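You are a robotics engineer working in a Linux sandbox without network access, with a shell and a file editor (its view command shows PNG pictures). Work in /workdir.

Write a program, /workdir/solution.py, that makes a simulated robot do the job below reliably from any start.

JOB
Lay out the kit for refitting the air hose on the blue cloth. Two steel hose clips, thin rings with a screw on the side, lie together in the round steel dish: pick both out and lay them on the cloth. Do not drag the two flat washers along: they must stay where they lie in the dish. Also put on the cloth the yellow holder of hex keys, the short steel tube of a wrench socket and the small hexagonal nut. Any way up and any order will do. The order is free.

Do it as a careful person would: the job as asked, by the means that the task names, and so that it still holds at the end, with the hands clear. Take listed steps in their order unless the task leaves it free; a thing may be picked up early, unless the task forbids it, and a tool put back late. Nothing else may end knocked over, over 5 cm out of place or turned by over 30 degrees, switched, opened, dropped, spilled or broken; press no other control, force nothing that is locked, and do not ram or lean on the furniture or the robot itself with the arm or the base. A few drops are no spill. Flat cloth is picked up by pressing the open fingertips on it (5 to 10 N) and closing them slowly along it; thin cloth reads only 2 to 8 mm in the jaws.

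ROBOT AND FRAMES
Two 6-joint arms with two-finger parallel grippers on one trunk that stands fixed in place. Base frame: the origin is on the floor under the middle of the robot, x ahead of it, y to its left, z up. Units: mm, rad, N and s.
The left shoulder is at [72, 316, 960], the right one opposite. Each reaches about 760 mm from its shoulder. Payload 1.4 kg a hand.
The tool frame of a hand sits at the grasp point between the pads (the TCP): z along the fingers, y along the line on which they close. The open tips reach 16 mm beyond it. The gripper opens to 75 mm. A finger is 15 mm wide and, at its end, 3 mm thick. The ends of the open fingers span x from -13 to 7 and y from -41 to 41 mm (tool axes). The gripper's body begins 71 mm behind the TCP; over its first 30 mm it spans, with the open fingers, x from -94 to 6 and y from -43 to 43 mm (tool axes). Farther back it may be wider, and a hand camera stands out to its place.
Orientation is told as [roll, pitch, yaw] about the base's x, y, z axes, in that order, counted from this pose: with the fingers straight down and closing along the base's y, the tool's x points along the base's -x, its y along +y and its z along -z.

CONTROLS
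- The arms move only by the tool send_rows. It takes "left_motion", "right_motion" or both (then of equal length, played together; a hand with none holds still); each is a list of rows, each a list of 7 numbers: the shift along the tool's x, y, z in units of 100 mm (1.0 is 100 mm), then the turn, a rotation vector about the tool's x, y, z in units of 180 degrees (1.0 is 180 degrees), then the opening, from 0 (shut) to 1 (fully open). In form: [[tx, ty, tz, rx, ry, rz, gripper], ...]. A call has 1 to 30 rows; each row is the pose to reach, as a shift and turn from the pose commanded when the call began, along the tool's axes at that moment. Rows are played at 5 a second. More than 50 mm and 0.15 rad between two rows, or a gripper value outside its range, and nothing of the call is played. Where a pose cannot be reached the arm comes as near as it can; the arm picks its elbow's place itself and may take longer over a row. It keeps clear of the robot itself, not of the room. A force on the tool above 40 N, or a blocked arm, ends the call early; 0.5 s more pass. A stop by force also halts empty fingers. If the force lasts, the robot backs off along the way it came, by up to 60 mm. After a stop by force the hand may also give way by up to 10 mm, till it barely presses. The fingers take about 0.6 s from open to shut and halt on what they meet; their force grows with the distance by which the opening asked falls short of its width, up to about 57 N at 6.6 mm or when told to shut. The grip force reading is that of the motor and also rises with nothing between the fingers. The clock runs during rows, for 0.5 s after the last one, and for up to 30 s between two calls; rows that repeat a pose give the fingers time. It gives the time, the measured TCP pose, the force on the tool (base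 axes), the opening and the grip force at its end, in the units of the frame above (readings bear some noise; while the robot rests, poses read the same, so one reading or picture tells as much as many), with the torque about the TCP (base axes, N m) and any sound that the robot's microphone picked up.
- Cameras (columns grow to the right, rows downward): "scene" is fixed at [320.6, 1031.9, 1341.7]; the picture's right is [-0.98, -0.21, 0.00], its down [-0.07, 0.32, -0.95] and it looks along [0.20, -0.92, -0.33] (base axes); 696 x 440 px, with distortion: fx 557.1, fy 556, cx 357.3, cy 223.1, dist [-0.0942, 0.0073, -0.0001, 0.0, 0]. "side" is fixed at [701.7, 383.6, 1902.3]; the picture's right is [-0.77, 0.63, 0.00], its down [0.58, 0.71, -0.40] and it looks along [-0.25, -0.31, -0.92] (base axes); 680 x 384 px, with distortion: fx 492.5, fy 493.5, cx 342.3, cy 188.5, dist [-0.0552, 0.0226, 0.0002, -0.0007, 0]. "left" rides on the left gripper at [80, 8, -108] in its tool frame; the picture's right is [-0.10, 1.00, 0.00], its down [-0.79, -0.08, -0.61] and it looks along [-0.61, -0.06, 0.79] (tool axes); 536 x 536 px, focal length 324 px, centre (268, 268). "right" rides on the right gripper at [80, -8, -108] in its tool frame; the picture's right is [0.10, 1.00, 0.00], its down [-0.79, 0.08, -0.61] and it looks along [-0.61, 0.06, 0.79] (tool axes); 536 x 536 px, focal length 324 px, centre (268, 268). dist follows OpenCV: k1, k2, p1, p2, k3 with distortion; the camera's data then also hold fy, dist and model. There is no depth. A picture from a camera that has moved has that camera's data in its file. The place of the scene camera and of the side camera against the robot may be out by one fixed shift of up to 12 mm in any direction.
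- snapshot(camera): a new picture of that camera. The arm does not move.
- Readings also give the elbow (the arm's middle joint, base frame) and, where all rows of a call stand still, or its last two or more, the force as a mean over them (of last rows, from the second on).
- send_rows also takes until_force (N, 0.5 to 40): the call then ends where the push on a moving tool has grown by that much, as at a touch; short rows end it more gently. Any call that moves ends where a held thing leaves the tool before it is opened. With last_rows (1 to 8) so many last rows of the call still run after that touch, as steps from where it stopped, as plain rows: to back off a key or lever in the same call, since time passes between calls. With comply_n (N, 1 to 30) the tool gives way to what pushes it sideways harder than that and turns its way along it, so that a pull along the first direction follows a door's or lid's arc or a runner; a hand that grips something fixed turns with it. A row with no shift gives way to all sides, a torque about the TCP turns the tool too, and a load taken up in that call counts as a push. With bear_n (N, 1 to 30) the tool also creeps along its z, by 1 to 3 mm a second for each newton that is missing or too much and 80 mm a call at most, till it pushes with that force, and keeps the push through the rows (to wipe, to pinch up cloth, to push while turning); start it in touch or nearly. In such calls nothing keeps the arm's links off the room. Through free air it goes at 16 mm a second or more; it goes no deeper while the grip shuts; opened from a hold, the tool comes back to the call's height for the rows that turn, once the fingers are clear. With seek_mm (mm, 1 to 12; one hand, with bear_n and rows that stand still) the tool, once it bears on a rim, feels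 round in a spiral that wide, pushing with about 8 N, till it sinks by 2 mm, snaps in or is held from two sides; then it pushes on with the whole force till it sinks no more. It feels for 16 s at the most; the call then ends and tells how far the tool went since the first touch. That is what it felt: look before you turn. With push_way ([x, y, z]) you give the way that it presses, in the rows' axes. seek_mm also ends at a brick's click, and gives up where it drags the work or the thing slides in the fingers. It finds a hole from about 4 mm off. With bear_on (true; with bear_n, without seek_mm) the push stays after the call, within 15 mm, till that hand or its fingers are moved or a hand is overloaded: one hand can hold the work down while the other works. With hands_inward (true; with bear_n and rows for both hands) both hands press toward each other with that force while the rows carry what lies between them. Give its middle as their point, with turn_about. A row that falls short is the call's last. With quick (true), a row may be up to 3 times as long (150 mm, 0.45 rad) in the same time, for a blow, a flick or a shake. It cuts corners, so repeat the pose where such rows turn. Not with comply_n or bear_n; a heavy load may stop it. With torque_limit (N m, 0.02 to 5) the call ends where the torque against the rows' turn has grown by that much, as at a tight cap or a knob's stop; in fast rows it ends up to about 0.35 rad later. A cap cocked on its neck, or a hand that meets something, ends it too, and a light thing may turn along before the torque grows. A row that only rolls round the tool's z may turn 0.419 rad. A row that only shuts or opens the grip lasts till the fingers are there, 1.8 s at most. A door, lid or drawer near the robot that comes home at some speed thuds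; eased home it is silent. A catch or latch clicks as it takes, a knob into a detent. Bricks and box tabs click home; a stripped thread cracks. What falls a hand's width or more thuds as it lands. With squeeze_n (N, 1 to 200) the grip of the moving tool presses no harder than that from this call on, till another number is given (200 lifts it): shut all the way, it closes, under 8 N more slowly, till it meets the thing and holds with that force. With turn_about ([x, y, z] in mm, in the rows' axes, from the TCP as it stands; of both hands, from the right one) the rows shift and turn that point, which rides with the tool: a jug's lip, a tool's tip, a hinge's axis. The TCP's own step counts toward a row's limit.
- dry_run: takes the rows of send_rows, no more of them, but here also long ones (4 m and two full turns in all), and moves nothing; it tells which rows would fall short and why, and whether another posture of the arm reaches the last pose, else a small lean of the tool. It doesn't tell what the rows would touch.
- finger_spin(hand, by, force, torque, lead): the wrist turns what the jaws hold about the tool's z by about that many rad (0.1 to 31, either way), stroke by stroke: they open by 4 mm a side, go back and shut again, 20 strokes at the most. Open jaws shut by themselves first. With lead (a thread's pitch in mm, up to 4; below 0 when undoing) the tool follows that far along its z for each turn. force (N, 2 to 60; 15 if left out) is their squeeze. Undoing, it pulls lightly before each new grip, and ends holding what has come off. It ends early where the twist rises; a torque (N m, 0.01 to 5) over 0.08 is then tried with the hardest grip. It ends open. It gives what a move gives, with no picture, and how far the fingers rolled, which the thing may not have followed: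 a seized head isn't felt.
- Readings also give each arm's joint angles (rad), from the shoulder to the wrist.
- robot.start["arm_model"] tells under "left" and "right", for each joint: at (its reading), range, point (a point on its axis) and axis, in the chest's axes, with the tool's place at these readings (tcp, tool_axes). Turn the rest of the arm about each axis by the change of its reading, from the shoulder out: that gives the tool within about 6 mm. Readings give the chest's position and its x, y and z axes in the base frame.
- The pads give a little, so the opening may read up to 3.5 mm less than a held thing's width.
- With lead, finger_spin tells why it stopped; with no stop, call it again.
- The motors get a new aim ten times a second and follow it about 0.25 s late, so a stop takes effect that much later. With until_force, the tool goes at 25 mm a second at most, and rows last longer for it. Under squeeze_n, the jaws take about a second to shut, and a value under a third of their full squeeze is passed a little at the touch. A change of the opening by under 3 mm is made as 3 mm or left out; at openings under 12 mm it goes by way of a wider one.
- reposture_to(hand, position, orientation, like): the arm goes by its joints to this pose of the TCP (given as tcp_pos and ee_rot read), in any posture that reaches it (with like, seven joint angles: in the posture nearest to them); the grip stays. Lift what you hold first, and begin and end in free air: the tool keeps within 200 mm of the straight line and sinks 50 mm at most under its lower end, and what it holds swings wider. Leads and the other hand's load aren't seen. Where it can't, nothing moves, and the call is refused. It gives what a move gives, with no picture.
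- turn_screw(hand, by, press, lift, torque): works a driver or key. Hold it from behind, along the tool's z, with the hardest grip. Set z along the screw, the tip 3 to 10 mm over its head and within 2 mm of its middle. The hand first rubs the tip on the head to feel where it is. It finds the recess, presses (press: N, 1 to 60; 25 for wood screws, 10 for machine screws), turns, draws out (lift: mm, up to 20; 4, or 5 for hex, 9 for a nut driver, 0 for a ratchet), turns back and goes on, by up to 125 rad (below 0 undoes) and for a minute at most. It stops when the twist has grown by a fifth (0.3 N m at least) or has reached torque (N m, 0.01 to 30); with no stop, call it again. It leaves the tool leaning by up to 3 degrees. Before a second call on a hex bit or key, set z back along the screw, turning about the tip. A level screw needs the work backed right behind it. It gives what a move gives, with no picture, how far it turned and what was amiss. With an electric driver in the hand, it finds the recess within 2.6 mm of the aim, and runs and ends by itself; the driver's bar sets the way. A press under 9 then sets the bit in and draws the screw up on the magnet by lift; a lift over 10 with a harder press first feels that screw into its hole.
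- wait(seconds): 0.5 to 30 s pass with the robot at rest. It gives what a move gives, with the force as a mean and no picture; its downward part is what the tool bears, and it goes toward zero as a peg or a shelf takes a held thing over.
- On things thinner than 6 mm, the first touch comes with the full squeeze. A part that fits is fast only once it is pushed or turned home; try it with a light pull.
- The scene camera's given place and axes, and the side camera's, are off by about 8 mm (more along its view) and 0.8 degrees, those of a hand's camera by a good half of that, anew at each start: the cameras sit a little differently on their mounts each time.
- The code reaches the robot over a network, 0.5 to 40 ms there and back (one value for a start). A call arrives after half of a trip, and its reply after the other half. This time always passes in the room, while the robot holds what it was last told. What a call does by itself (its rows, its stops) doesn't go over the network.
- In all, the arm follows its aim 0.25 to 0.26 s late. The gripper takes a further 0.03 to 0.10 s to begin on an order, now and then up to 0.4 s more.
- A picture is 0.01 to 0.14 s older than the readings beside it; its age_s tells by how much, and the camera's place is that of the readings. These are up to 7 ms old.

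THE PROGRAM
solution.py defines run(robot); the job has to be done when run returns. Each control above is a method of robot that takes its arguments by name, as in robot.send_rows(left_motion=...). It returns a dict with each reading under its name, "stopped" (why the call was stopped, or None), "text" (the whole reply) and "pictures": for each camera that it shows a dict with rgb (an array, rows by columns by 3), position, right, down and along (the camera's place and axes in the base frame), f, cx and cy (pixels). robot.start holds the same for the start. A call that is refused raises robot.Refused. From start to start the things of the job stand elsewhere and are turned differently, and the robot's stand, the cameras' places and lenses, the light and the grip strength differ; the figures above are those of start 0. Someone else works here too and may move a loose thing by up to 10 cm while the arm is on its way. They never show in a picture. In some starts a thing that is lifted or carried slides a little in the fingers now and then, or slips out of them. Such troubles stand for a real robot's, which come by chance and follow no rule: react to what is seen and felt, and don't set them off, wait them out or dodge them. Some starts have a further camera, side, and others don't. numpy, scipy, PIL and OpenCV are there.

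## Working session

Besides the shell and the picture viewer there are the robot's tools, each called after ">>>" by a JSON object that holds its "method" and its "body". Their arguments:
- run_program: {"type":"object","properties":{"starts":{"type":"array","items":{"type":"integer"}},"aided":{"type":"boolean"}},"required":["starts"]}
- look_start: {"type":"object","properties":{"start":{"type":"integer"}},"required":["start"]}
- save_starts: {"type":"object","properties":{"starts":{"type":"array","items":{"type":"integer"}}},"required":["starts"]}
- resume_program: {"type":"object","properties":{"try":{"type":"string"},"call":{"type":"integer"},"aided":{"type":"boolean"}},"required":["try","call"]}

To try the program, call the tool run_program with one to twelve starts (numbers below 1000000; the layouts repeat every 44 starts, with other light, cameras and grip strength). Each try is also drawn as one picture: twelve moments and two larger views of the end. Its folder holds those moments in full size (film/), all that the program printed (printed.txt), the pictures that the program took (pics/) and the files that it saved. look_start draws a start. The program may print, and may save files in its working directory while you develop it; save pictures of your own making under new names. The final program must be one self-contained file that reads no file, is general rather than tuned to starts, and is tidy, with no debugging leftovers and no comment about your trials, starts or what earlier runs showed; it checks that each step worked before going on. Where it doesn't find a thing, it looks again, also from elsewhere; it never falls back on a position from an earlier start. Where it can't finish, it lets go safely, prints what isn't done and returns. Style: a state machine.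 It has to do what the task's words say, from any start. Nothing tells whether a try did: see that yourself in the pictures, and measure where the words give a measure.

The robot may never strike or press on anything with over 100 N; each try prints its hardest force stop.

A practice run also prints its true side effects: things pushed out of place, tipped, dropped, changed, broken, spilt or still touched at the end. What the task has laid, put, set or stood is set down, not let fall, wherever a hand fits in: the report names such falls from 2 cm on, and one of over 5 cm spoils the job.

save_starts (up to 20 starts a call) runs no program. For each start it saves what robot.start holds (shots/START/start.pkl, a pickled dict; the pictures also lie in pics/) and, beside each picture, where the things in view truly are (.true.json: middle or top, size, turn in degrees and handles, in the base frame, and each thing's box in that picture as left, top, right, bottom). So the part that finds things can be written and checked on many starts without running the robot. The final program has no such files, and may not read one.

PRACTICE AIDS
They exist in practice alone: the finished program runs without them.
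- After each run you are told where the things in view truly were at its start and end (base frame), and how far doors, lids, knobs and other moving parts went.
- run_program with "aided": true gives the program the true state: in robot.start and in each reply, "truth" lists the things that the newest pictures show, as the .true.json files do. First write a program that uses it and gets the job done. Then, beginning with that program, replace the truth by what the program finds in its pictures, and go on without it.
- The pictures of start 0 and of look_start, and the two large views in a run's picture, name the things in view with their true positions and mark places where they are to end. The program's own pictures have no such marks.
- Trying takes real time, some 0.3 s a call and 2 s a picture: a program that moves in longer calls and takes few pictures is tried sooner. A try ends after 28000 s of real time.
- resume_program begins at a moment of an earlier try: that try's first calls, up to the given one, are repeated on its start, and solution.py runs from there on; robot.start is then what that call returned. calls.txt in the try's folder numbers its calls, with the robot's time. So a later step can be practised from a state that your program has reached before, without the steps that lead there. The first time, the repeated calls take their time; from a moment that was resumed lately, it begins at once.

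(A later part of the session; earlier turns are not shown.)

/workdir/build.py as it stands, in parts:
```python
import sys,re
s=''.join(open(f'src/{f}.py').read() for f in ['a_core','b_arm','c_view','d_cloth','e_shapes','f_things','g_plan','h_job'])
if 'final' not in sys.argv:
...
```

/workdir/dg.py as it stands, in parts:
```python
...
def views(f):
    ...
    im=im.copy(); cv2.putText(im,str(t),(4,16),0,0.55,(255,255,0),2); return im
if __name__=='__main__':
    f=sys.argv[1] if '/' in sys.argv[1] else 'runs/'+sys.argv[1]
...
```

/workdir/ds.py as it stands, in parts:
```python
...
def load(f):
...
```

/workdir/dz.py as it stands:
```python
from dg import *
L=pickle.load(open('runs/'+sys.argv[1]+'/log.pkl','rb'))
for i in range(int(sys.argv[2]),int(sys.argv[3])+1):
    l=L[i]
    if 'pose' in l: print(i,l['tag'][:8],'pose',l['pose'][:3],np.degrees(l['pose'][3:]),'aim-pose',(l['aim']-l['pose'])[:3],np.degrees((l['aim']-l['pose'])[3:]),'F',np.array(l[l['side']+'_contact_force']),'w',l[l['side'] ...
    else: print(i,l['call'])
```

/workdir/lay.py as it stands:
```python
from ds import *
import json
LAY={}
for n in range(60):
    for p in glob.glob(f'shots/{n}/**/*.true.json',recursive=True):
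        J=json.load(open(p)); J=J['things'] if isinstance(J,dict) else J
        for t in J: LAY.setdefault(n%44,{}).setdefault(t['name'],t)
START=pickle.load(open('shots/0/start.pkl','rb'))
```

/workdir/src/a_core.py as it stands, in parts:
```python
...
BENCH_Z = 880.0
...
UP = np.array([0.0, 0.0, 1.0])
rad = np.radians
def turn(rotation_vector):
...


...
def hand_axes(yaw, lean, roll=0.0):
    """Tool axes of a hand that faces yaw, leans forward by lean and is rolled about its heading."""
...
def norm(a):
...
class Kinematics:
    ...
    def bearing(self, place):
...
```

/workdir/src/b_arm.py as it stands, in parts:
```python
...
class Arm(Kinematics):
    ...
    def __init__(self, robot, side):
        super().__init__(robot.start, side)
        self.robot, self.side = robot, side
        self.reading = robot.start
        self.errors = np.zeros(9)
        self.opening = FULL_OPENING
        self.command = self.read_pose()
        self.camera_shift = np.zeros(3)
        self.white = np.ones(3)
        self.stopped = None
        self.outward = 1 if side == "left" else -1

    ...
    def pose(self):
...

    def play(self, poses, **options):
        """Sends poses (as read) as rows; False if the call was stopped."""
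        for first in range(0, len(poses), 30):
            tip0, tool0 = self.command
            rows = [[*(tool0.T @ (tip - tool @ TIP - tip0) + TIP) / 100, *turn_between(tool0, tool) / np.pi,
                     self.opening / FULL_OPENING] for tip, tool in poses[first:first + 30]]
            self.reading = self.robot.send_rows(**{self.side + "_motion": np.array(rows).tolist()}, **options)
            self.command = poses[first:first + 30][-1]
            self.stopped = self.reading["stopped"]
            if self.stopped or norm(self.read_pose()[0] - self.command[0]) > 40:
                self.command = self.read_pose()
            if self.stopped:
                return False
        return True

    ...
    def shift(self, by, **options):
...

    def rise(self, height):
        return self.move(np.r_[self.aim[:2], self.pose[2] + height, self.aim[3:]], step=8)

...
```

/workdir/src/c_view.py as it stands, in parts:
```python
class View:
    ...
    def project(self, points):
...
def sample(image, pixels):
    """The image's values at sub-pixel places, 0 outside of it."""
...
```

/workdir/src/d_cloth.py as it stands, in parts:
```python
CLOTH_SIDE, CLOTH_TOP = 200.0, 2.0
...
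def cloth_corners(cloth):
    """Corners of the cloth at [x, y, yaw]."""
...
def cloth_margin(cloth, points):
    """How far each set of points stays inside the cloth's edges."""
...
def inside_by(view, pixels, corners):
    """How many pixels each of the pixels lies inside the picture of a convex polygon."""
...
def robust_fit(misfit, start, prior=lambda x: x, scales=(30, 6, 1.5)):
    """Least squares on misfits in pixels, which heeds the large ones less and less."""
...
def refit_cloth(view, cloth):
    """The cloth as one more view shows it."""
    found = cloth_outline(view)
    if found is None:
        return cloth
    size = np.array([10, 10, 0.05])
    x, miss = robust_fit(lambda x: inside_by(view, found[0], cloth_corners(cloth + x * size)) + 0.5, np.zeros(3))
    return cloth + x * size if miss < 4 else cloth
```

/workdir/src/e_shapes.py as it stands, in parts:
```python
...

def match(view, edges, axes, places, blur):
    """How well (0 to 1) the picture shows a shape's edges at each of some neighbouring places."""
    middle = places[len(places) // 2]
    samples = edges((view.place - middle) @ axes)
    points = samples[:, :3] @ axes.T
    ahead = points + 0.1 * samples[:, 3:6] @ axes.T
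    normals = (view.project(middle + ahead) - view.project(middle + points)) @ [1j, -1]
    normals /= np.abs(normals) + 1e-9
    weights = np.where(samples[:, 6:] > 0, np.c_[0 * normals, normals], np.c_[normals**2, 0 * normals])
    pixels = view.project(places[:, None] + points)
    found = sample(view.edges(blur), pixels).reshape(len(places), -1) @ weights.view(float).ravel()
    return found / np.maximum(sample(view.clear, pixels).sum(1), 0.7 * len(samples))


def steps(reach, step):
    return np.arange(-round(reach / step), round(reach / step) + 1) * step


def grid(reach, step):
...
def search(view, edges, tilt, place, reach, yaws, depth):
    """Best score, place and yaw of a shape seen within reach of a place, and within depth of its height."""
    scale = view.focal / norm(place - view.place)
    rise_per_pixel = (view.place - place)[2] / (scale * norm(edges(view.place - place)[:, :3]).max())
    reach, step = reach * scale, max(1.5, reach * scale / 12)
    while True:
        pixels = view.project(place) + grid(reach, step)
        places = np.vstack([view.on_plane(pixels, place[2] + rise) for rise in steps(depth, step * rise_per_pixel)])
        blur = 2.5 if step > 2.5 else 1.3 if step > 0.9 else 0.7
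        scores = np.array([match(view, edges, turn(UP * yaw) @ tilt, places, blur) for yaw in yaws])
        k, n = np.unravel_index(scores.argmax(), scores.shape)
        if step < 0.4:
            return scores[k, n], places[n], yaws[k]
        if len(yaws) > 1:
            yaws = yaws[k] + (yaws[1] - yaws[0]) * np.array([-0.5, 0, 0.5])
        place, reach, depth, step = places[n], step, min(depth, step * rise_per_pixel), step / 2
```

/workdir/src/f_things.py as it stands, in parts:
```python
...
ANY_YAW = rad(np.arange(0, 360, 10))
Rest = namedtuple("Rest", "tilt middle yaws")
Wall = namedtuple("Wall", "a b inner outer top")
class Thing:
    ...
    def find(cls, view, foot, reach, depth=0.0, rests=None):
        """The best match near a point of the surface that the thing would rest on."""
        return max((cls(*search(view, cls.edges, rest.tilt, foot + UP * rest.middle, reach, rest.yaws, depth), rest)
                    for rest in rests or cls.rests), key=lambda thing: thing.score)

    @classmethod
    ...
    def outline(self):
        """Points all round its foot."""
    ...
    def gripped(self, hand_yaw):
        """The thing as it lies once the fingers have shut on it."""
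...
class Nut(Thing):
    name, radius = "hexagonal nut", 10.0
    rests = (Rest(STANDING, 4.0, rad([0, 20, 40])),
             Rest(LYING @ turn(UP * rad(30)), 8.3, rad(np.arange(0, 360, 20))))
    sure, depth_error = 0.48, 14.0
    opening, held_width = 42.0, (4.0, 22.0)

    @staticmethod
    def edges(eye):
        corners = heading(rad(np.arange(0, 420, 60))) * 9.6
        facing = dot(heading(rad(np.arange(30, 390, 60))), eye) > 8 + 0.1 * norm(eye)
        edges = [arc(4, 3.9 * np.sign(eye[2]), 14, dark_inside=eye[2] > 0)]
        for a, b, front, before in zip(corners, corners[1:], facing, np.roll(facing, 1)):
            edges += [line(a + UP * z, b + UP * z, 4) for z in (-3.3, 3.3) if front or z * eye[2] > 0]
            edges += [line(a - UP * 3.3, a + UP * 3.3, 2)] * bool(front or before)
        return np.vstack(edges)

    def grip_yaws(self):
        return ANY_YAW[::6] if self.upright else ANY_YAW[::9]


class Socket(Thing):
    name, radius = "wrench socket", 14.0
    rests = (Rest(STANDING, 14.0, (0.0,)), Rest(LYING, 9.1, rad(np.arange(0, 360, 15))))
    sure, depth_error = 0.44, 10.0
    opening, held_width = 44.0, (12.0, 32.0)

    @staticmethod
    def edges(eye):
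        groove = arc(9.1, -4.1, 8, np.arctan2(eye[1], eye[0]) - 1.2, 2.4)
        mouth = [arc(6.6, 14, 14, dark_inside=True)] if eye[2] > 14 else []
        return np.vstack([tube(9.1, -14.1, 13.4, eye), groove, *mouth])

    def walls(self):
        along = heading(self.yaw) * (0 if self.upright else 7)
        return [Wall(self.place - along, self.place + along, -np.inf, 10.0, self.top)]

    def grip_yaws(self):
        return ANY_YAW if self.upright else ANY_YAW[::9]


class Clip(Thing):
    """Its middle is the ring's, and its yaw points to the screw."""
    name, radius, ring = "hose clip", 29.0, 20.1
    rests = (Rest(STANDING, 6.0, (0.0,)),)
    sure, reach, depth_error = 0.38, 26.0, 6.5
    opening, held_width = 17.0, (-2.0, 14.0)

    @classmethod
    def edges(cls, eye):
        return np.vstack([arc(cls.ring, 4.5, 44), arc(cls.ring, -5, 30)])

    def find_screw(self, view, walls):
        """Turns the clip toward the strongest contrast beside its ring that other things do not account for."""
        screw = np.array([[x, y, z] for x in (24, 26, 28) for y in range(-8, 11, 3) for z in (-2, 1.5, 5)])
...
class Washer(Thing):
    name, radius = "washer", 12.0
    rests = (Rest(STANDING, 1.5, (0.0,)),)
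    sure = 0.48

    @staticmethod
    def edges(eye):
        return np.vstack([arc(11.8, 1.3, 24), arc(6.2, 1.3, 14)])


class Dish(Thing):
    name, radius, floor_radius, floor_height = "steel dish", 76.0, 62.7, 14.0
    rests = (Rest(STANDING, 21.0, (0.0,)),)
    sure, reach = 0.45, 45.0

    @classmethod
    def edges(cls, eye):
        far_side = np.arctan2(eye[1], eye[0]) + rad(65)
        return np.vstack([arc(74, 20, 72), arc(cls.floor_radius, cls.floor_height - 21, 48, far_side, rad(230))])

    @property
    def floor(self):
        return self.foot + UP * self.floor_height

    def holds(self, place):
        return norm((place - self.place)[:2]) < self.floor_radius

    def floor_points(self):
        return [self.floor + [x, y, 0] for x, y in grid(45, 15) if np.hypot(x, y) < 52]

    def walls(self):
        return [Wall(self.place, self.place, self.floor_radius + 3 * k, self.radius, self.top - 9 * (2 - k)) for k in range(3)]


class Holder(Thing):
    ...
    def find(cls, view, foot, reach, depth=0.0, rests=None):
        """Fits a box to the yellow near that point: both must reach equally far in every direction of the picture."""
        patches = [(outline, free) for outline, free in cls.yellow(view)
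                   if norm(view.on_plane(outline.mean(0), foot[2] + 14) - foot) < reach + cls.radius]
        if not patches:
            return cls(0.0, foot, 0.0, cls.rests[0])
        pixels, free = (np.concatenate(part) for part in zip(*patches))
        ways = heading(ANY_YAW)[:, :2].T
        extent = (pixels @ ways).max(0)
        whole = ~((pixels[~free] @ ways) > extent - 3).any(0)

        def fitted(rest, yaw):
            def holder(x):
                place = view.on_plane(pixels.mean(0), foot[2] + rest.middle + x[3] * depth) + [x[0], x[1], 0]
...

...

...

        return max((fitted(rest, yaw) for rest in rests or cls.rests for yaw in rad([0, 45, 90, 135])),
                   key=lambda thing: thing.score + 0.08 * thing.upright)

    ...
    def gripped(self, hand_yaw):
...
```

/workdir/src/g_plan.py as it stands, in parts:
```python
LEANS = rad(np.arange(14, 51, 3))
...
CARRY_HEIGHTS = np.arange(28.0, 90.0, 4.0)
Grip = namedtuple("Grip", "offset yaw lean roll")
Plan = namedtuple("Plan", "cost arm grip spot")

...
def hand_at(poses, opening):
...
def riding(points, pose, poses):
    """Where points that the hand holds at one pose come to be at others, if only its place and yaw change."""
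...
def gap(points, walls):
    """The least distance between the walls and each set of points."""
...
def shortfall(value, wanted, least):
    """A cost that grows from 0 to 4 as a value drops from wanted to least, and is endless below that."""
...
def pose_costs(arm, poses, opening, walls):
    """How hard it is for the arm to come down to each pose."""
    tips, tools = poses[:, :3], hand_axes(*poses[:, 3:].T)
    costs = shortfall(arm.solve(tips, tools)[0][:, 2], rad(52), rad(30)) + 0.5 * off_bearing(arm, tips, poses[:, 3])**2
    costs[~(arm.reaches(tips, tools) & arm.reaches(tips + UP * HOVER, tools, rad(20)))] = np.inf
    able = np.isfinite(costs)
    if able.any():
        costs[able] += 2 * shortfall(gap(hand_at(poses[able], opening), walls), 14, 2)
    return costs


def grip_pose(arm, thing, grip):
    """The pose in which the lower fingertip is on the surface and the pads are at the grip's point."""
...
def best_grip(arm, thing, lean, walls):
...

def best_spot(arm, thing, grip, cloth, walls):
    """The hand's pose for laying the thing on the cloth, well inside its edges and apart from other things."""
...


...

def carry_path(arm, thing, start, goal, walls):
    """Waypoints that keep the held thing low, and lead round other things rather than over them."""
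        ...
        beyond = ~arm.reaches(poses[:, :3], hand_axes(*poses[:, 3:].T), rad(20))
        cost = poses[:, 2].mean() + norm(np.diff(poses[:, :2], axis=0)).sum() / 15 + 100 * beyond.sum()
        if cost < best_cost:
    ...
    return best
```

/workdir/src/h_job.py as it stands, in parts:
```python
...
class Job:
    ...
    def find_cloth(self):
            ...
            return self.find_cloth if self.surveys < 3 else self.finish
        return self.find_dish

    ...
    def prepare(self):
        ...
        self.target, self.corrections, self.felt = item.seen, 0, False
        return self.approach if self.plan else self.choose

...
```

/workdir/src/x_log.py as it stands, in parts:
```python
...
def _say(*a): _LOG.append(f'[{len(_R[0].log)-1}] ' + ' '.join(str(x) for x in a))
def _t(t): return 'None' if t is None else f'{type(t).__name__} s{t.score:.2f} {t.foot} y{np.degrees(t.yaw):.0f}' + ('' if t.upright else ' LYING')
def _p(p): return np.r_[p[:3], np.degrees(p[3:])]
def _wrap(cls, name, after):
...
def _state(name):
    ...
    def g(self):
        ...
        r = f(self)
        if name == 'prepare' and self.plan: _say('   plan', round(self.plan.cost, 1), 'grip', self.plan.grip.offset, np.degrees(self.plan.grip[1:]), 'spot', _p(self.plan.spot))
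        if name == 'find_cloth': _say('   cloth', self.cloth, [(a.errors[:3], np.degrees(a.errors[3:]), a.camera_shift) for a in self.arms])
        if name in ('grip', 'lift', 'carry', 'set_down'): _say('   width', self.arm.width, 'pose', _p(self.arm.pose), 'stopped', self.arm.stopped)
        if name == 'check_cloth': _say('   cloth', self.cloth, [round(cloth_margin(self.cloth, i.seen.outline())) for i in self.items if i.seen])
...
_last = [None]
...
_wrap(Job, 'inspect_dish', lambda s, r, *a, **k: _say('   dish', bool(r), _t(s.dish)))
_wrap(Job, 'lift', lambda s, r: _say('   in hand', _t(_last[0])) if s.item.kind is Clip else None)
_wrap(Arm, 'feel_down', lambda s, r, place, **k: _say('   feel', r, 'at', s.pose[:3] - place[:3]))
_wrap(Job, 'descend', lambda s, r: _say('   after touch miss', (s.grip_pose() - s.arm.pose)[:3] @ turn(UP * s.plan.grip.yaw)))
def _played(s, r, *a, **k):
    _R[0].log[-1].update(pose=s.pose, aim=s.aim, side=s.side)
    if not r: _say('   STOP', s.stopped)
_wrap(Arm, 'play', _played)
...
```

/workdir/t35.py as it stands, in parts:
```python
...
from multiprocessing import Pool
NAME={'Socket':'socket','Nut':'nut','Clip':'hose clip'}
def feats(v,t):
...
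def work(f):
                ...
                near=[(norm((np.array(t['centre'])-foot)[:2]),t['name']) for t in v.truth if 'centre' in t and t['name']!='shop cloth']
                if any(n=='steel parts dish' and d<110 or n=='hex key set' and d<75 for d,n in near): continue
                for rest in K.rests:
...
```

```bash
cd /workdir; cp -r src src_012; python3 - <<'E'
s=open('src/e_shapes.py').read()
a=s.index('def match('); b=s.index('def steps(')
s=s[:a]+'''def match(view, edges, axes, places, blur):
    """How well (0 to 1) the picture shows a shape's edges of six directions, at each of some neighbouring places."""
    middle = places[len(places) // 2]
    samples = edges((view.place - middle) @ axes)
    points = samples[:, :3] @ axes.T
    ahead = points + 0.1 * samples[:, 3:6] @ axes.T
    normals = (view.project(middle + ahead) - view.project(middle + points)) @ [1j, -1]
    normals /= np.abs(normals) + 1e-9
    wanted = np.where(samples[:, 6:] > 0, np.c_[0 * normals, normals], np.c_[normals**2, 0 * normals]).view(float)
    shares = np.cos(np.angle(normals)[:, None] - rad(np.arange(0, 180, 30)))**4
    pixels = view.project(places[:, None] + points)
    found = sample(view.edges(blur), pixels).reshape(len(places), -1) @ (wanted[..., None] * shares[:, None]).reshape(-1, 6)
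    return found / np.maximum(sample(view.clear, pixels) @ shares, 0.7 * shares.sum(0))


'''+s[b:]
s=s.replace('''    """Best score, place and yaw of a shape seen within reach of a place, and within depth of its height."""''','''    """Score, place and yaw of the best match within reach of a place, and within depth of its height.

    The score is that of the least well shown direction, so that a straight edge does not pass for a thing.
    """''')
s=s.replace('''        k, n = np.unravel_index(scores.argmax(), scores.shape)
        if step < 0.4:
            return scores[k, n], places[n], yaws[k]''','''        k, n = np.unravel_index(scores.mean(2).argmax(), scores.shape[:2])
        if step < 0.4:
            return scores[k, n].min(), places[n], yaws[k]''')
open('src/e_shapes.py','w').write(s)
E
cat > t38.py <<'E'
from dg import *
from multiprocessing import Pool
K={'socket':Socket,'nut':Nut,'hose clip':Clip,'washer':Washer,'steel parts dish':Dish}
def work(f):
    V,L=views(f); R=[]
    for i,v in V.items():
        if v.tag in('find_cloth',): continue
        dish=[np.array(t['centre'],float) for t in v.truth if t['name']=='steel parts dish']
        D=None
        if dish and norm(dish[0]-v.place)<330 and norm(v.project(dish[0])-[268,180])<130:
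            D=Dish.find(v,np.r_[dish[0][:2],880],30,14); R.append(('Dish',v.tag,D.score,f,i))
            if v.tag in('search','prepare','find_dish','finish') and norm(v.project(dish[0])-[268,150])<50:
                for name,k in (('washer',Washer),('hose clip',Clip)):
                    tr=[np.array(t['centre'],float)+(D.place-dish[0])+([4,0,0] if k is Clip else 0) for t in v.truth if t['name']==name]
                    fs=[k.find(v,p,8) for p in D.floor_points()]
                    for p in tr:
                        if D.holds(p): R.append((k.__name__+' in dish','',max([t.score for t in fs if norm((t.place-p)[:2])<6]+[0]),f,i))
                    R.append((k.__name__+' in dish FALSE','',max([t.score for t in fs if all(norm((t.place-p)[:2])>1.1*k.radius for p in tr)]+[0]),f,i))
        if v.tag in('approach','hover') and 'target' in L[i+1]:
            nm,foot,yaw,_=L[i+1]['target']
            if nm!='Holder':
                k=globals()[nm]; t=k.find(v,foot,6,0,k.rests[:1]); R.append((nm,v.tag,t.score,f,i)); R.append((nm+' shift','',norm(t.foot-foot),f,i))
        if v.tag=='lift':
            nm,foot,yaw,_=L[i]['target']; t=Clip.find(v,foot+(L[i-1]['pose']-L[i-2]['pose'])[:3],8,8); R.append(('Clip','lift',t.score,f,i))
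    return R
if __name__=='__main__':
    R=sum(Pool(2).map(work,sorted(sum((glob.glob('runs/'+a) for a in sys.argv[1:]),[]))),[])
    G={}
    for r in R: G.setdefault(r[:2],[]).append(r[2:])
    for k in sorted(G):
        a=sorted(G[k],reverse='FALSE' in k[0] or 'shift' in k[0]); print(k,len(a),'med %.2f'%np.median([x[0] for x in a]),[f'{x[0]:.2f} {x[1][14:]}/{x[2]}' for x in a[:5]])
E
python3 t38.py '012_*'
```

```text
('Clip', 'approach') 13 med 0.50 ['0.39 24/174', '0.39 4/154', '0.44 2/147', '0.44 25/337', '0.46 4/96']
('Clip', 'hover') 15 med 0.46 ['0.42 0/143', '0.42 4/98', '0.42 4/156', '0.42 25/339', '0.43 24/176']
('Clip', 'lift') 12 med 0.24 ['-0.23 4/131', '-0.03 4/175', '0.13 11/204', '0.17 25/358', '0.22 25/256']
('Clip in dish', '') 66 med 0.48 ['0.34 2/47', '0.37 4/152', '0.38 24/128', '0.38 2/105', '0.38 2/45']
('Clip in dish FALSE', '') 47 med 0.19 ['0.38 4/40', '0.33 25/40', '0.28 25/234', '0.28 25/287', '0.27 25/283']
('Clip shift', '') 28 med 0.09 ['2.43 4/98', '0.44 4/154', '0.41 11/96', '0.38 25/236', '0.29 2/147']
('Dish', 'approach') 15 med 0.60 ['0.48 4/154', '0.49 4/96', '0.51 24/216', '0.57 2/147', '0.57 0/98']
('Dish', 'find_dish') 6 med 0.63 ['0.55 0/40', '0.61 4/40', '0.63 25/40', '0.64 11/40', '0.66 2/40']
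('Dish', 'finish') 6 med 0.53 ['0.44 0/333', '0.45 4/404', '0.49 25/447', '0.56 2/294', '0.57 24/278']
('Dish', 'hover') 19 med 0.59 ['0.14 4/365', '0.20 4/346', '0.29 4/115', '0.31 4/98', '0.37 4/100']
('Dish', 'lift') 12 med 0.50 ['0.23 4/131', '0.36 4/175', '0.39 25/256', '0.39 25/358', '0.46 0/119']
('Dish', 'prepare') 14 med 0.60 ['0.44 4/94', '0.45 4/152', '0.53 0/96', '0.55 2/145', '0.55 0/139']
('Dish', 'search') 31 med 0.58 ['0.30 25/83', '0.32 25/149', '0.34 25/181', '0.34 25/117', '0.34 25/49']
('Nut', 'approach') 8 med 0.56 ['0.39 11/304', '0.41 24/216', '0.49 0/229', '0.52 4/344', '0.60 25/384']
('Nut', 'hover') 14 med 0.51 ['0.02 11/292', '0.38 25/406', '0.39 4/365', '0.40 11/325', '0.44 24/238']
('Nut shift', '') 22 med 0.12 ['8.14 11/292', '0.47 4/365', '0.27 24/218', '0.26 4/346', '0.25 11/304']
('Socket', 'approach') 5 med 0.56 ['0.45 4/304', '0.48 4/200', '0.56 2/190', '0.60 11/228', '0.65 0/186']
('Socket', 'hover') 6 med 0.58 ['0.02 4/202', '0.54 4/306', '0.55 2/192', '0.61 2/209', '0.68 0/188']
('Socket shift', '') 11 med 0.05 ['8.13 4/202', '0.25 2/192', '0.20 11/230', '0.08 4/200', '0.06 0/186']
('Washer in dish', '') 94 med 0.56 ['0.00 4/404', '0.05 4/45', '0.06 4/47', '0.09 25/447', '0.11 25/328']
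('Washer in dish FALSE', '') 47 med 0.31 ['0.41 11/46', '0.40 11/40', '0.39 11/92', '0.38 25/234', '0.37 0/40']
```

```bash
cd /workdir; cat > tr.py <<'E'
import sys,re,glob
def short(f):
    out=[];cur=''
    for l in open(f+'/trace.txt'):
        m=re.match(r'\[(\d+)\] +(.*)',l)
        if not m: out.append('!'+l.strip()[:150]); continue
        n,t=m.groups(); w=t.split()
        if w[0]=='==':
            s=w[1]
            if s=='prepare': out.append(f'\n  {w[2]}/{w[3][0]}[{n}]')
            elif s in('retreat','put_back','find_cloth','find_dish'): out.append(s.upper()+f'[{n}]')
            elif s=='descend': out.append('d')
            elif s=='finish': out.append(f'\n  fin[{n}] {w[-1]}')
        elif w[0] in('recognise','track') and w[1]=='False': out.append(f'{w[0][:3]}-{w[2][:2]}{w[3][2:]}[{n}]')
        elif w[0]=='STOP': out.append('STOP:'+t[t.find(':')+1:][:28]+f'[{n}]')
        elif w[0]=='plan': out.append('p'+w[1])
        elif w[0]=='feel': out.append('f'+('' if w[1]=='True' else 'FAIL')+'%.0f'%float(t[t.rfind('[')+1:-1].split()[2]))
        elif w[0]=='width' and cur=='grip': out.append('w'+w[1])
        elif w[0]=='cloth' and cur in('check_cloth','find_cloth') and w[1]!='None': x=t[t.find('[')+1:].split(); out.append('c(%.0f,%.0f)'%(float(x[0]),float(x[1])))
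        elif w[0] in('Traceback',): out.append(t[:100])
        if w[0]=='==': cur=w[1]
    return ' '.join(out)
for a in sys.argv[1:]:
    for f in sorted(glob.glob('runs/'+a)): print(f[5:],short(f))
E
python3 tr.py 012_start{0,2,4,11}; python3 dg.py 012_start4 131 175 200 202 346 365 404 45
```

```text
012_start0 FIND_CLOTH[4] c(603,102) FIND_DISH[38] 
  Holder/r[51] p9.5 d f1 w35.6 f-1 c(603,102) 
  Clip/l[94] p4.4 d f-2 w2.6 f1 c(603,102) 
  Clip/l[137] p6.1 d f-2 w3.6 f-1 c(604,100) 
  Socket/l[182] p3.0 d f-1 w16.0 f0 c(604,100) 
  Nut/l[225] p7.4 d f-6 d f0 w15.2 f-0 c(604,100) 
  Nut/l[287] p7.7 d f-3 w15.2 f-1 c(604,100) 
  fin[331] t=371.4
012_start2 FIND_CLOTH[4] c(598,-206) FIND_DISH[38] 
  Holder/r[53] p2.4 tra-Ho.88[59] RETREAT[59] 
  Holder/r[63] p2.1 d f2 w35.5 f1 c(598,-206) 
  Clip/r[103] p9.3 d f1 w3.1 f2 c(598,-206) 
  Clip/r[143] p6.8 d f-2 w2.5 f1 c(600,-205) 
  Socket/r[186] p1.7 d f4 d f-0 w18.1 f-0 c(599,-202) 
  Nut/r[246] p7.0 d f-4 w15.1 f2 rec-So.44[288] c(600,-202) 
  fin[292] t=337.4
012_start4 FIND_CLOTH[4] c(609,-156) FIND_DISH[38] 
  Holder/r[51] p2.9 d f2 w35.8 f2 c(609,-156) 
  Clip/r[92] p14.8 d f5 d f0 w2.8 f1 c(610,-157) 
  Clip/r[150] p9.8 d f-2 w3.8 f0 c(611,-157) 
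  Socket/r[196] p1.8 tra-So.05[202] RETREAT[202] rec-So.06[206] rec-So.42[210] rec-So.34[212] rec-So.22[215] rec-So.38[222] rec-So.20[224] rec-So.20[226] 
  Socket/r[254] rec-So.42[256] p1.8 rec-So.42[258] rec-So.42[262] rec-So.28[264] rec-So.18[266] rec-So.41[272] 
  Socket/r[274] rec-So.40[276] p1.8 rec-So.41[278] 
  Socket/r[282] rec-So.39[284] p1.8 rec-So.38[286] rec-So.41[290] rec-So.19[292] rec-So.22[294] 
  Socket/r[300] p2.1 d f1 w18.0 f4 c(611,-157) 
  Nut/r[340] p9.2 d f-4 d f-0 w15.0 f1 c(611,-157) 
  fin[402] t=465.2
012_start11 FIND_CLOTH[4] c(607,106) FIND_DISH[38] 
  Holder/r[51] rec-Ho.42[53] 
  Holder/r[55] p13.9 d f4 w35.8 f30 c(607,106) 
  Clip/l[90] p3.7 d f-1 w2.8 f-1 c(608,106) 
  Clip/l[132] p6.2 d f0 w3.4 STOP: the held thing left the too[156] PUT_BACK[156] f3 c(609,106) rec-Cl.22[173] 
  Clip/l[179] p4.5 d f-1 w3.2 f-0 c(608,103) 
  Socket/l[224] p2.0 d f1 w18.0 f0 c(612,104) 
  Nut/l[267] p9.0 d f-4 tra-Nu.06[292] RETREAT[292] rec-Nu.11[296] 
  Nut/l[300] p9.0 d f-5 d f-0 w15.2 f-0 c(612,104) 
  fin[364] t=383.8
```

View /workdir/mine/m.png

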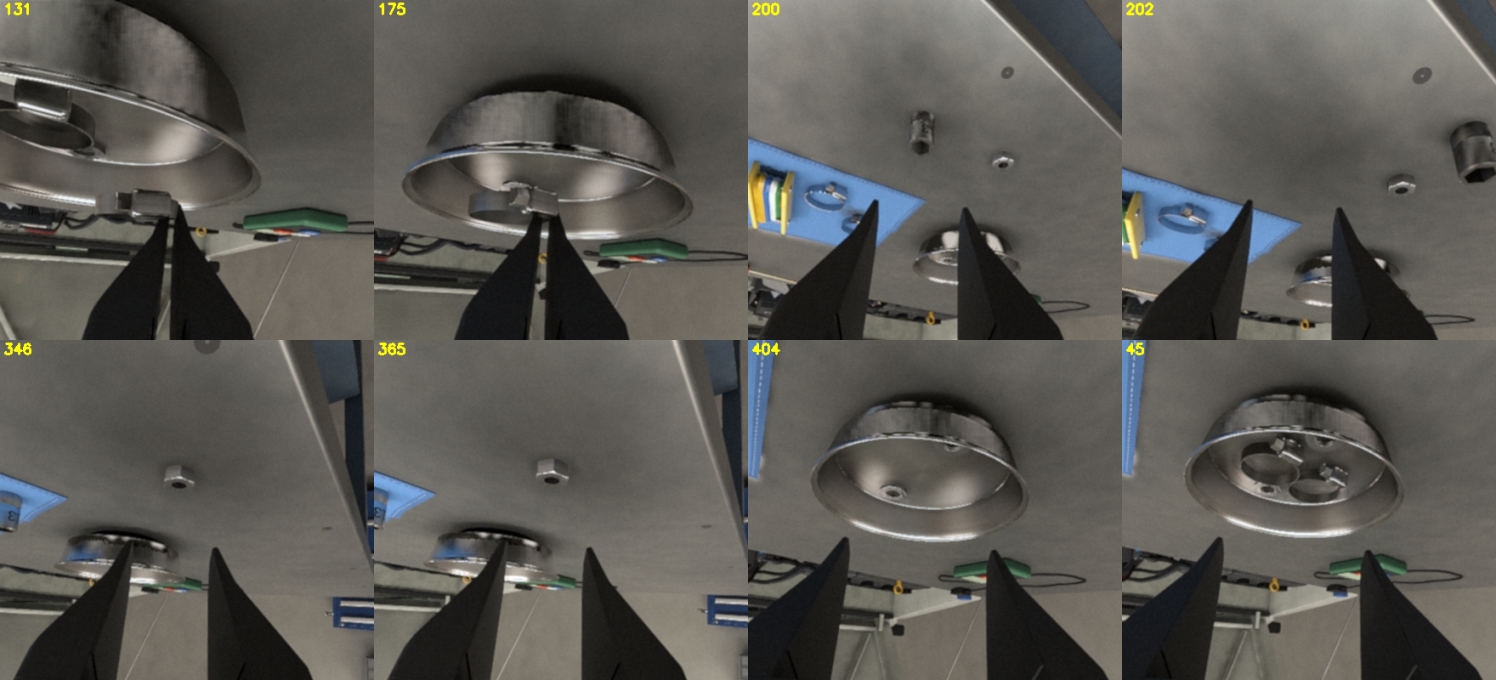

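```bash
cd /workdir; sed -n '/\[55\] == prepare/,/\[90\] == prepare/p' runs/012_start11/trace.txt | cut -c1-150; python3 dz.py 012_start11 76 86 | cut -c1-150; python3 - <<'E'
import pickle
L=pickle.load(open('runs/012_start11/log.pkl','rb'))
for i,l in enumerate(L[:92]):
    t=[t for t in l.get('truth',[]) if t['name']=='hex key set']
    if t and i>50 and l['call']=='snapshot': print(i,t[0]['centre'],t[0]['yaw'],t[0]['tilt'],t[0]['foot_top_z'])
E
```

```text
[55] == prepare Holder right t=88.5
[57]    recognise True Holder s0.67 [634.1 -99.3 880. ] y134
[57]    plan 13.9 grip [-0.  0.  0.] [320.6  47.   18. ] spot [592.1  63.6 882.   34.3  47.    0. ]
[57] == approach Holder right t=90.6
[59]    track True Holder s0.83 [ 639.3 -101.3  876.5] y132 miss [ 46.1  14.6 -86.4]
[59] == hover Holder right t=94.3
[61]    track True Holder s0.86 [ 638.9 -103.1  877.1] y-48 miss [  2.2  -0.8 -49. ]
[61] == descend Holder right t=96.6
[75]    feel True at [ 0.8 -0.6  4. ]
[75]    after touch miss [-9.4 -0.6  0. ]
[75] == grip Holder right t=107.0
[76]    width 35.8 pose [ 645.1 -101.5  897.3  -39.2   48.5   20. ] stopped None
[76] == lift Holder right t=108.8
[77]    width 35.6 pose [ 631.2 -107.   911.7  -39.7   45.8   15.6] stopped None
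[77] == carry Holder right t=110.7
[78]    width 35.6 pose [580.2  55.  909.8  33.8  42.2  -0.1] stopped None
[78] == set_down Holder right t=115.2
[82]    feel True at [-8.  -6.9 30.4]
[82]    width 35.6 pose [584.1  56.8 914.9  33.9  44.2  -0.1] stopped None
[82] == let_go Holder right t=118.2
[85] == check_cloth Holder right t=121.8
[87]    cloth [607.1 105.8   0.1] [-108, -151, -121, -112]
[87] == choose Holder right t=122.9
[87] == search Holder right t=122.9
[89]    recognise True Holder s0.44 [609.5  70.9 882. ] y34
[89] == choose Holder right t=124.1
[90] == prepare Clip left t=129.0
76 grip pose [ 645.1 -101.5  897.3] [-39.2  48.5  20. ] aim-pose [ -6.8  -2.6 -18.8] [-0.3 -1.6 -2.2] F [-0.7  0.2  2.8] w 35.8 
77 lift pose [ 631.2 -107.   911.7] [-39.7  45.8  15.6] aim-pose [ 7.   2.8 13.6] [0.2 1.2 2.2] F [-3.3 -1.1 -2.4] w 35.6 
78 carry pose [580.2  55.  909.8] [33.8 42.2 -0.1] aim-pose [11.9  8.6 30. ] [0.5 4.8 0. ] F [ 3.4  2.5 -3.8] w 35.6 
79 set_down pose [582.6  56.6 912.2] [33.9 43.  -0.1] aim-pose [11.5  9.  21.6] [0.5 4.  0.1] F [ 3.3  2.4 -3.6] w 35.6 
80 set_down pose [585.6  58.4 917.1] [33.8 44.8 -0. ] aim-pose [ 8.3  7.  10.6] [0.5 2.1 0. ] F [ 8.7  6.  -1. ] w 35.6 
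81 set_down pose [588.8  60.6 936.7] [33.9 47.8 -0.1] aim-pose [  5.    4.7 -15. ] [ 0.4 -0.9  0. ] F [-0.8 -0.9  0.3] w 35.6 
82 set_down pose [584.1  56.8 914.9] [33.9 44.2 -0.1] aim-pose [ 9.3  8.2 13.1] [0.4 2.7 0.1] F [-0.3  0.7 -1.2] w 35.6 
83 let_go pose [586.5  58.7 915.6] [33.8 45.  -0.1] aim-pose [ 6.9  6.3 12.3] [0.4 1.9 0.1] F [ 1.9  0.8 -2.1] w 61.6 
84 let_go pose [586.5  58.6 930.8] [33.9 45.4  0. ] aim-pose [ 6.9  6.4 20.8] [ 0.4  1.5 -0.1] F [0.5 1.  0.2] w 61.6 
85 let_go pose [556.9  38.8 993.3] [34.  48.9 -0. ] aim-pose [ 0.2  1.5 -0.6] [ 0.3 -2.1 -0.1] F [-11.8  -7.6  -4.9] w 61.6 
86 check_cl pose [521.5  42.1 981.7] [36.5 45.9 -0.1] aim-pose [ 2.2  1.8 -0.6] [ 0.1 -2.   0.1] F [-9.6 -7.3 -3.9] w 74.8 
53 [623.0, -106.0, 894.0] 132.0 0 [880.0, 908.0]
55 [623.0, -106.0, 894.0] 132.0 0 [880.0, 908.0]
57 [623.0, -106.0, 894.0] 132.0 0 [880.0, 908.0]
59 [623.0, -106.0, 894.0] 132.0 0 [880.0, 908.0]
61 [623.0, -106.0, 894.0] 132.0 0 [880.0, 908.0]
87 [566.0, 44.0, 895.0] -145.0 0 [881.0, 909.0]
89 [566.0, 44.0, 895.0] -145.0 0 [881.0, 909.0]
```

```bash
cd /workdir; python3 - <<'E'
import re
def sub(f,a,b,n=1):
    s=open(f'src/{f}.py').read(); assert s.count(a)>=1,(f,a); open(f'src/{f}.py','w').write(s.replace(a,b) if n==0 else s.replace(a,b,n))
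# arm
sub('b_arm','''            self.reading = self.robot.send_rows(**{self.side + "_motion": np.array(rows).tolist()}, **options)
''','''            try:
                self.reading = self.robot.send_rows(**{self.side + "_motion": np.array(rows).tolist()})
            except self.robot.Refused:
                return False
''')
sub('b_arm','def play(self, poses, **options):','def play(self, poses):')
sub('b_arm','''            self.stopped = self.reading["stopped"]
            if self.stopped or norm''','''            if self.reading["stopped"] or norm''')
sub('b_arm','''            if self.stopped:
''','''            if self.reading["stopped"]:
''')
sub('b_arm','''        self.stopped = None
''','')
sub('b_arm','''False if the call was stopped.''','''False if the call was stopped or refused.''')
sub('b_arm','''    def rise(self, height):''','''    def ease_off(self):
        """Lifts until the fingertips are just free, so that they do not drag the cloth as they open."""
        touching = self.pose[2]
        for _ in range(12):
            if self.pose[2] > touching + 1.0 or not self.shift(UP * 2.5, rest=0):
                break

    def rise(self, height):''')
sub('x_log','self.arm.stopped','self.arm.reading.get("stopped")'); sub('x_log',"'   STOP', s.stopped","'   STOP', s.reading.get('stopped')")
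sub('x_log','''_wrap(Job, 'lift', lambda s, r: _say('   in hand', _t(_last[0])) if s.item.kind is Clip else None)
''','''_wrap(Arm, 'ease_off', lambda s, r: _say('   eased', _p(s.pose)))
''')
sub('x_log',"round(self.plan.cost, 1), 'grip'","round(self.plan.cost, 1), 'RELAY' * self.plan.relay, 'grip'")
# things
sub('f_things','''        return max((cls(*search(view, cls.edges, rest.tilt, foot + UP * rest.middle, reach, rest.yaws, depth), rest)
                    for rest in rests or cls.rests), key=lambda thing: thing.score)
''','''        return max((cls.fit(view, foot, reach, depth, rest) for rest in rests or cls.rests), key=lambda thing: thing.score)

    @classmethod
    def fit(cls, view, foot, reach, depth, rest):
        score, place, yaw = search(view, cls.edges, rest.tilt, foot + UP * rest.middle, reach, rest.yaws, depth)
        return cls(score - TOPPLED_DOUBT * (rest is not cls.rests[0]), place, yaw, rest)
''')
sub('f_things','''Rest = namedtuple''','''TOPPLED_DOUBT = 0.08
Rest = namedtuple''')
sub('f_things','thing.score + 0.08 * thing.upright','thing.score + TOPPLED_DOUBT * thing.upright')
sub('f_things','sure, depth_error = 0.48, 14.0','sure, depth_error = 0.32, 12.0')
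sub('f_things','rad(np.arange(0, 420, 60))) * 9.6','rad(np.arange(0, 420, 60))) * 9.8')
sub('f_things','sure, depth_error = 0.44, 10.0','sure, depth_error = 0.24, 10.0')
sub('f_things','sure, reach, depth_error = 0.38, 26.0, 6.5','sure, reach, depth_error = 0.3, 26.0, 6.5')
sub('f_things','17.0, (-2.0, 14.0)','17.0, (0.5, 14.0)')
sub('f_things','    sure = 0.48\n','    sure = 0.42\n')
sub('f_things','sure, reach = 0.45, 45.0','sure, reach = 0.36, 45.0')
# cloth
sub('d_cloth','''    size = np.array([10, 10, 0.05])
    x, miss = robust_fit(lambda x: inside_by(view, found[0], cloth_corners(cloth + x * size)) + 0.5, np.zeros(3))
    return cloth + x * size if miss < 4 else cloth
''','''    size = np.array([10, 10, 0.05])
    for first in (cloth, found[1]):
        x, miss = robust_fit(lambda x: inside_by(view, found[0], cloth_corners(first + x * size)) + 0.5, np.zeros(3))
        if miss < 4:
            return first + x * size
    return cloth
''')
sub('d_cloth','"""The cloth as one more view shows it."""','"""The cloth as one more view shows it, near where it was or else wherever it now lies."""')
# plan
sub('g_plan','''Plan = namedtuple("Plan", "cost arm grip spot")''','''Plan = namedtuple("Plan", "cost arm grip spot relay")''')
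sub('g_plan','''Grip = namedtuple''','''BETWEEN_ARMS, RELAY_COST = np.array([450.0, 0.0, 0.0]), 3.0
Grip = namedtuple''')
s=open('src/g_plan.py').read()
a=s.index('def best_spot'); b=s.index('def carry_path')
s=s[:a]+'''def best_spot(arms, thing, grip, area, walls):
    """A pose that suits the arms and lays the thing well inside a cloth-sized area, apart from other things."""
    start = grip_pose(arms[0], thing, grip)
    tips = grid(CLOTH_SIDE / 2, 10) @ turn(UP * area[2]).T[:2] + [*area[:2], BENCH_Z + CLOTH_TOP]
    poses = np.vstack([np.c_[tips, arms[0].bearing(tips) + swing, np.tile([grip.lean, 0], (len(tips), 1))]
                       for swing in rad(np.arange(-60, 61, 15))])
    outlines = riding(thing.gripped(grip.yaw).outline(), np.r_[start[:2], thing.foot[2], start[3:]], poses)
    costs = shortfall(cloth_margin(area, outlines), 26, 8) + norm(poses[:, :2] - start[:2]) / 150
    able = np.isfinite(costs)
    costs[able] += shortfall(gap(outlines[able], walls), 24, 7)
    for arm in arms:
        able = np.isfinite(costs)
        costs[able] += pose_costs(arm, poses[able], thing.opening, walls)
    return costs.min(), poses[costs.argmin()]


def best_plan(arms, thing, cloth, walls, partners):
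    """The easiest way to take the thing and lay it down with one lean of the hand, or None.

    It goes to the cloth; where that is a long stretch, it first goes to a place that all the partners reach.
    """
    best = Plan(np.inf, None, None, None, False)
    far_off = cloth_margin(BETWEEN_ARMS, thing.place[None]) < 0
    for relay in (False, True)[:1 + far_off]:
        for arm in arms:
            others = [other for other in partners if relay and other is not arm]
            for lean in LEANS:
                cost, grip = best_grip(arm, thing, lean, walls)
                cost += ((lean - rad(20)) / rad(10))**2 + RELAY_COST * relay
                if cost < best.cost:
                    more, spot = best_spot([arm, *others], thing, grip, BETWEEN_ARMS if relay else cloth, walls)
                    best = min(best, Plan(cost + more, arm, grip, spot, relay), key=lambda plan: plan.cost)
    return best if best.arm else None


'''+s[b:]
s=s.replace('cost = poses[:, 2].mean() + norm(np.diff(poses[:, :2], axis=0)).sum() / 15 + 100 * beyond.sum()','cost = poses[:, 2].max() + norm(np.diff(poses[:, :2], axis=0)).sum() / 8 + 100 * beyond.sum()')
s=s.replace('''    if able.any():
        costs[able] += 2 * shortfall(gap(hand_at(poses[able], opening), walls), 14, 2)
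''','''    if able.any():
        costs[able] += 2 * shortfall(gap(hand_at(poses[able], opening), walls), 14, 2)
''')
s=s.replace('''    tips, tools = poses[:, :3], hand_axes(*poses[:, 3:].T)
    costs = shortfall(arm.solve''','''    if not len(poses):
        return np.zeros(0)
    tips, tools = poses[:, :3], hand_axes(*poses[:, 3:].T)
    costs = shortfall(arm.solve''')
open('src/g_plan.py','w').write(s)
E
cat t26.py
```

```text
from lay import *
import time
r=Fake(); r.start=START
A=[Arm(r,h) for h in('left','right')]
print([a.base for a in A])
def world(n):
    L=LAY[n]; c=np.array(L['shop cloth']['centre']); cloth=np.r_[c[:2],rad(6.3)]
    d=c+[-50,200,0]; d[2]=901
    mk=lambda K,p,y:K(1,p,y,K.rests[0])
    dish=mk(Dish,d,0); W=[mk(Washer,np.r_[d[:2]+o,895.5],0) for o in([40,0],[-40,-10])]
    it=[mk(Holder,L['hex key set']['centre'],rad(L['hex key set']['yaw']))]+[mk(Clip,np.r_[d[:2]+o,900],np.pi) for o in([4,-19.5],[4,21.75])]+[mk(Socket,L['socket']['centre'],0),mk(Nut,L['nut']['centre'],rad(L['nut']['yaw']))]
    return cloth,[dish]+W,it
if __name__=='__main__':
  for n in sorted(LAY):
    cloth,fixed,it=world(n); out=[]; t0=time.time()
    for i,t in enumerate(it):
        walls=[w for o in fixed+it if o is not t for w in o.walls()]
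        p=best_plan(A,t,cloth,walls)
        if not p: out.append('NONE'); continue
        s=grip_pose(p.arm,t,p.grip); g=t.gripped(p.grip.yaw)
        path=carry_path(p.arm,g,s,p.spot,walls)
        b=lambda q:np.degrees(p.arm.solve(q[:3],hand_axes(*q[3:]))[0][2])
        pl=riding(g.place[None],np.r_[s[:2],t.foot[2],s[3:]],p.spot[None])[0,0]
        it[i]=g.moved(pl-g.place,p.spot[3]-s[3])
        out.append(f"{p.arm.side[0]} c{p.cost:.0f} l{np.degrees(p.grip.lean):.0f}"+(f" r{np.degrees(p.grip.roll):.0f} o{norm(p.grip.offset):.0f}" if i==0 else '')+f" b{b(s):.0f}/{b(p.spot):.0f} h{path[:,2].max()-880:.0f}")
    print(n,' | '.join(out),f'{time.time()-t0:.0f}s',flush=True)
```

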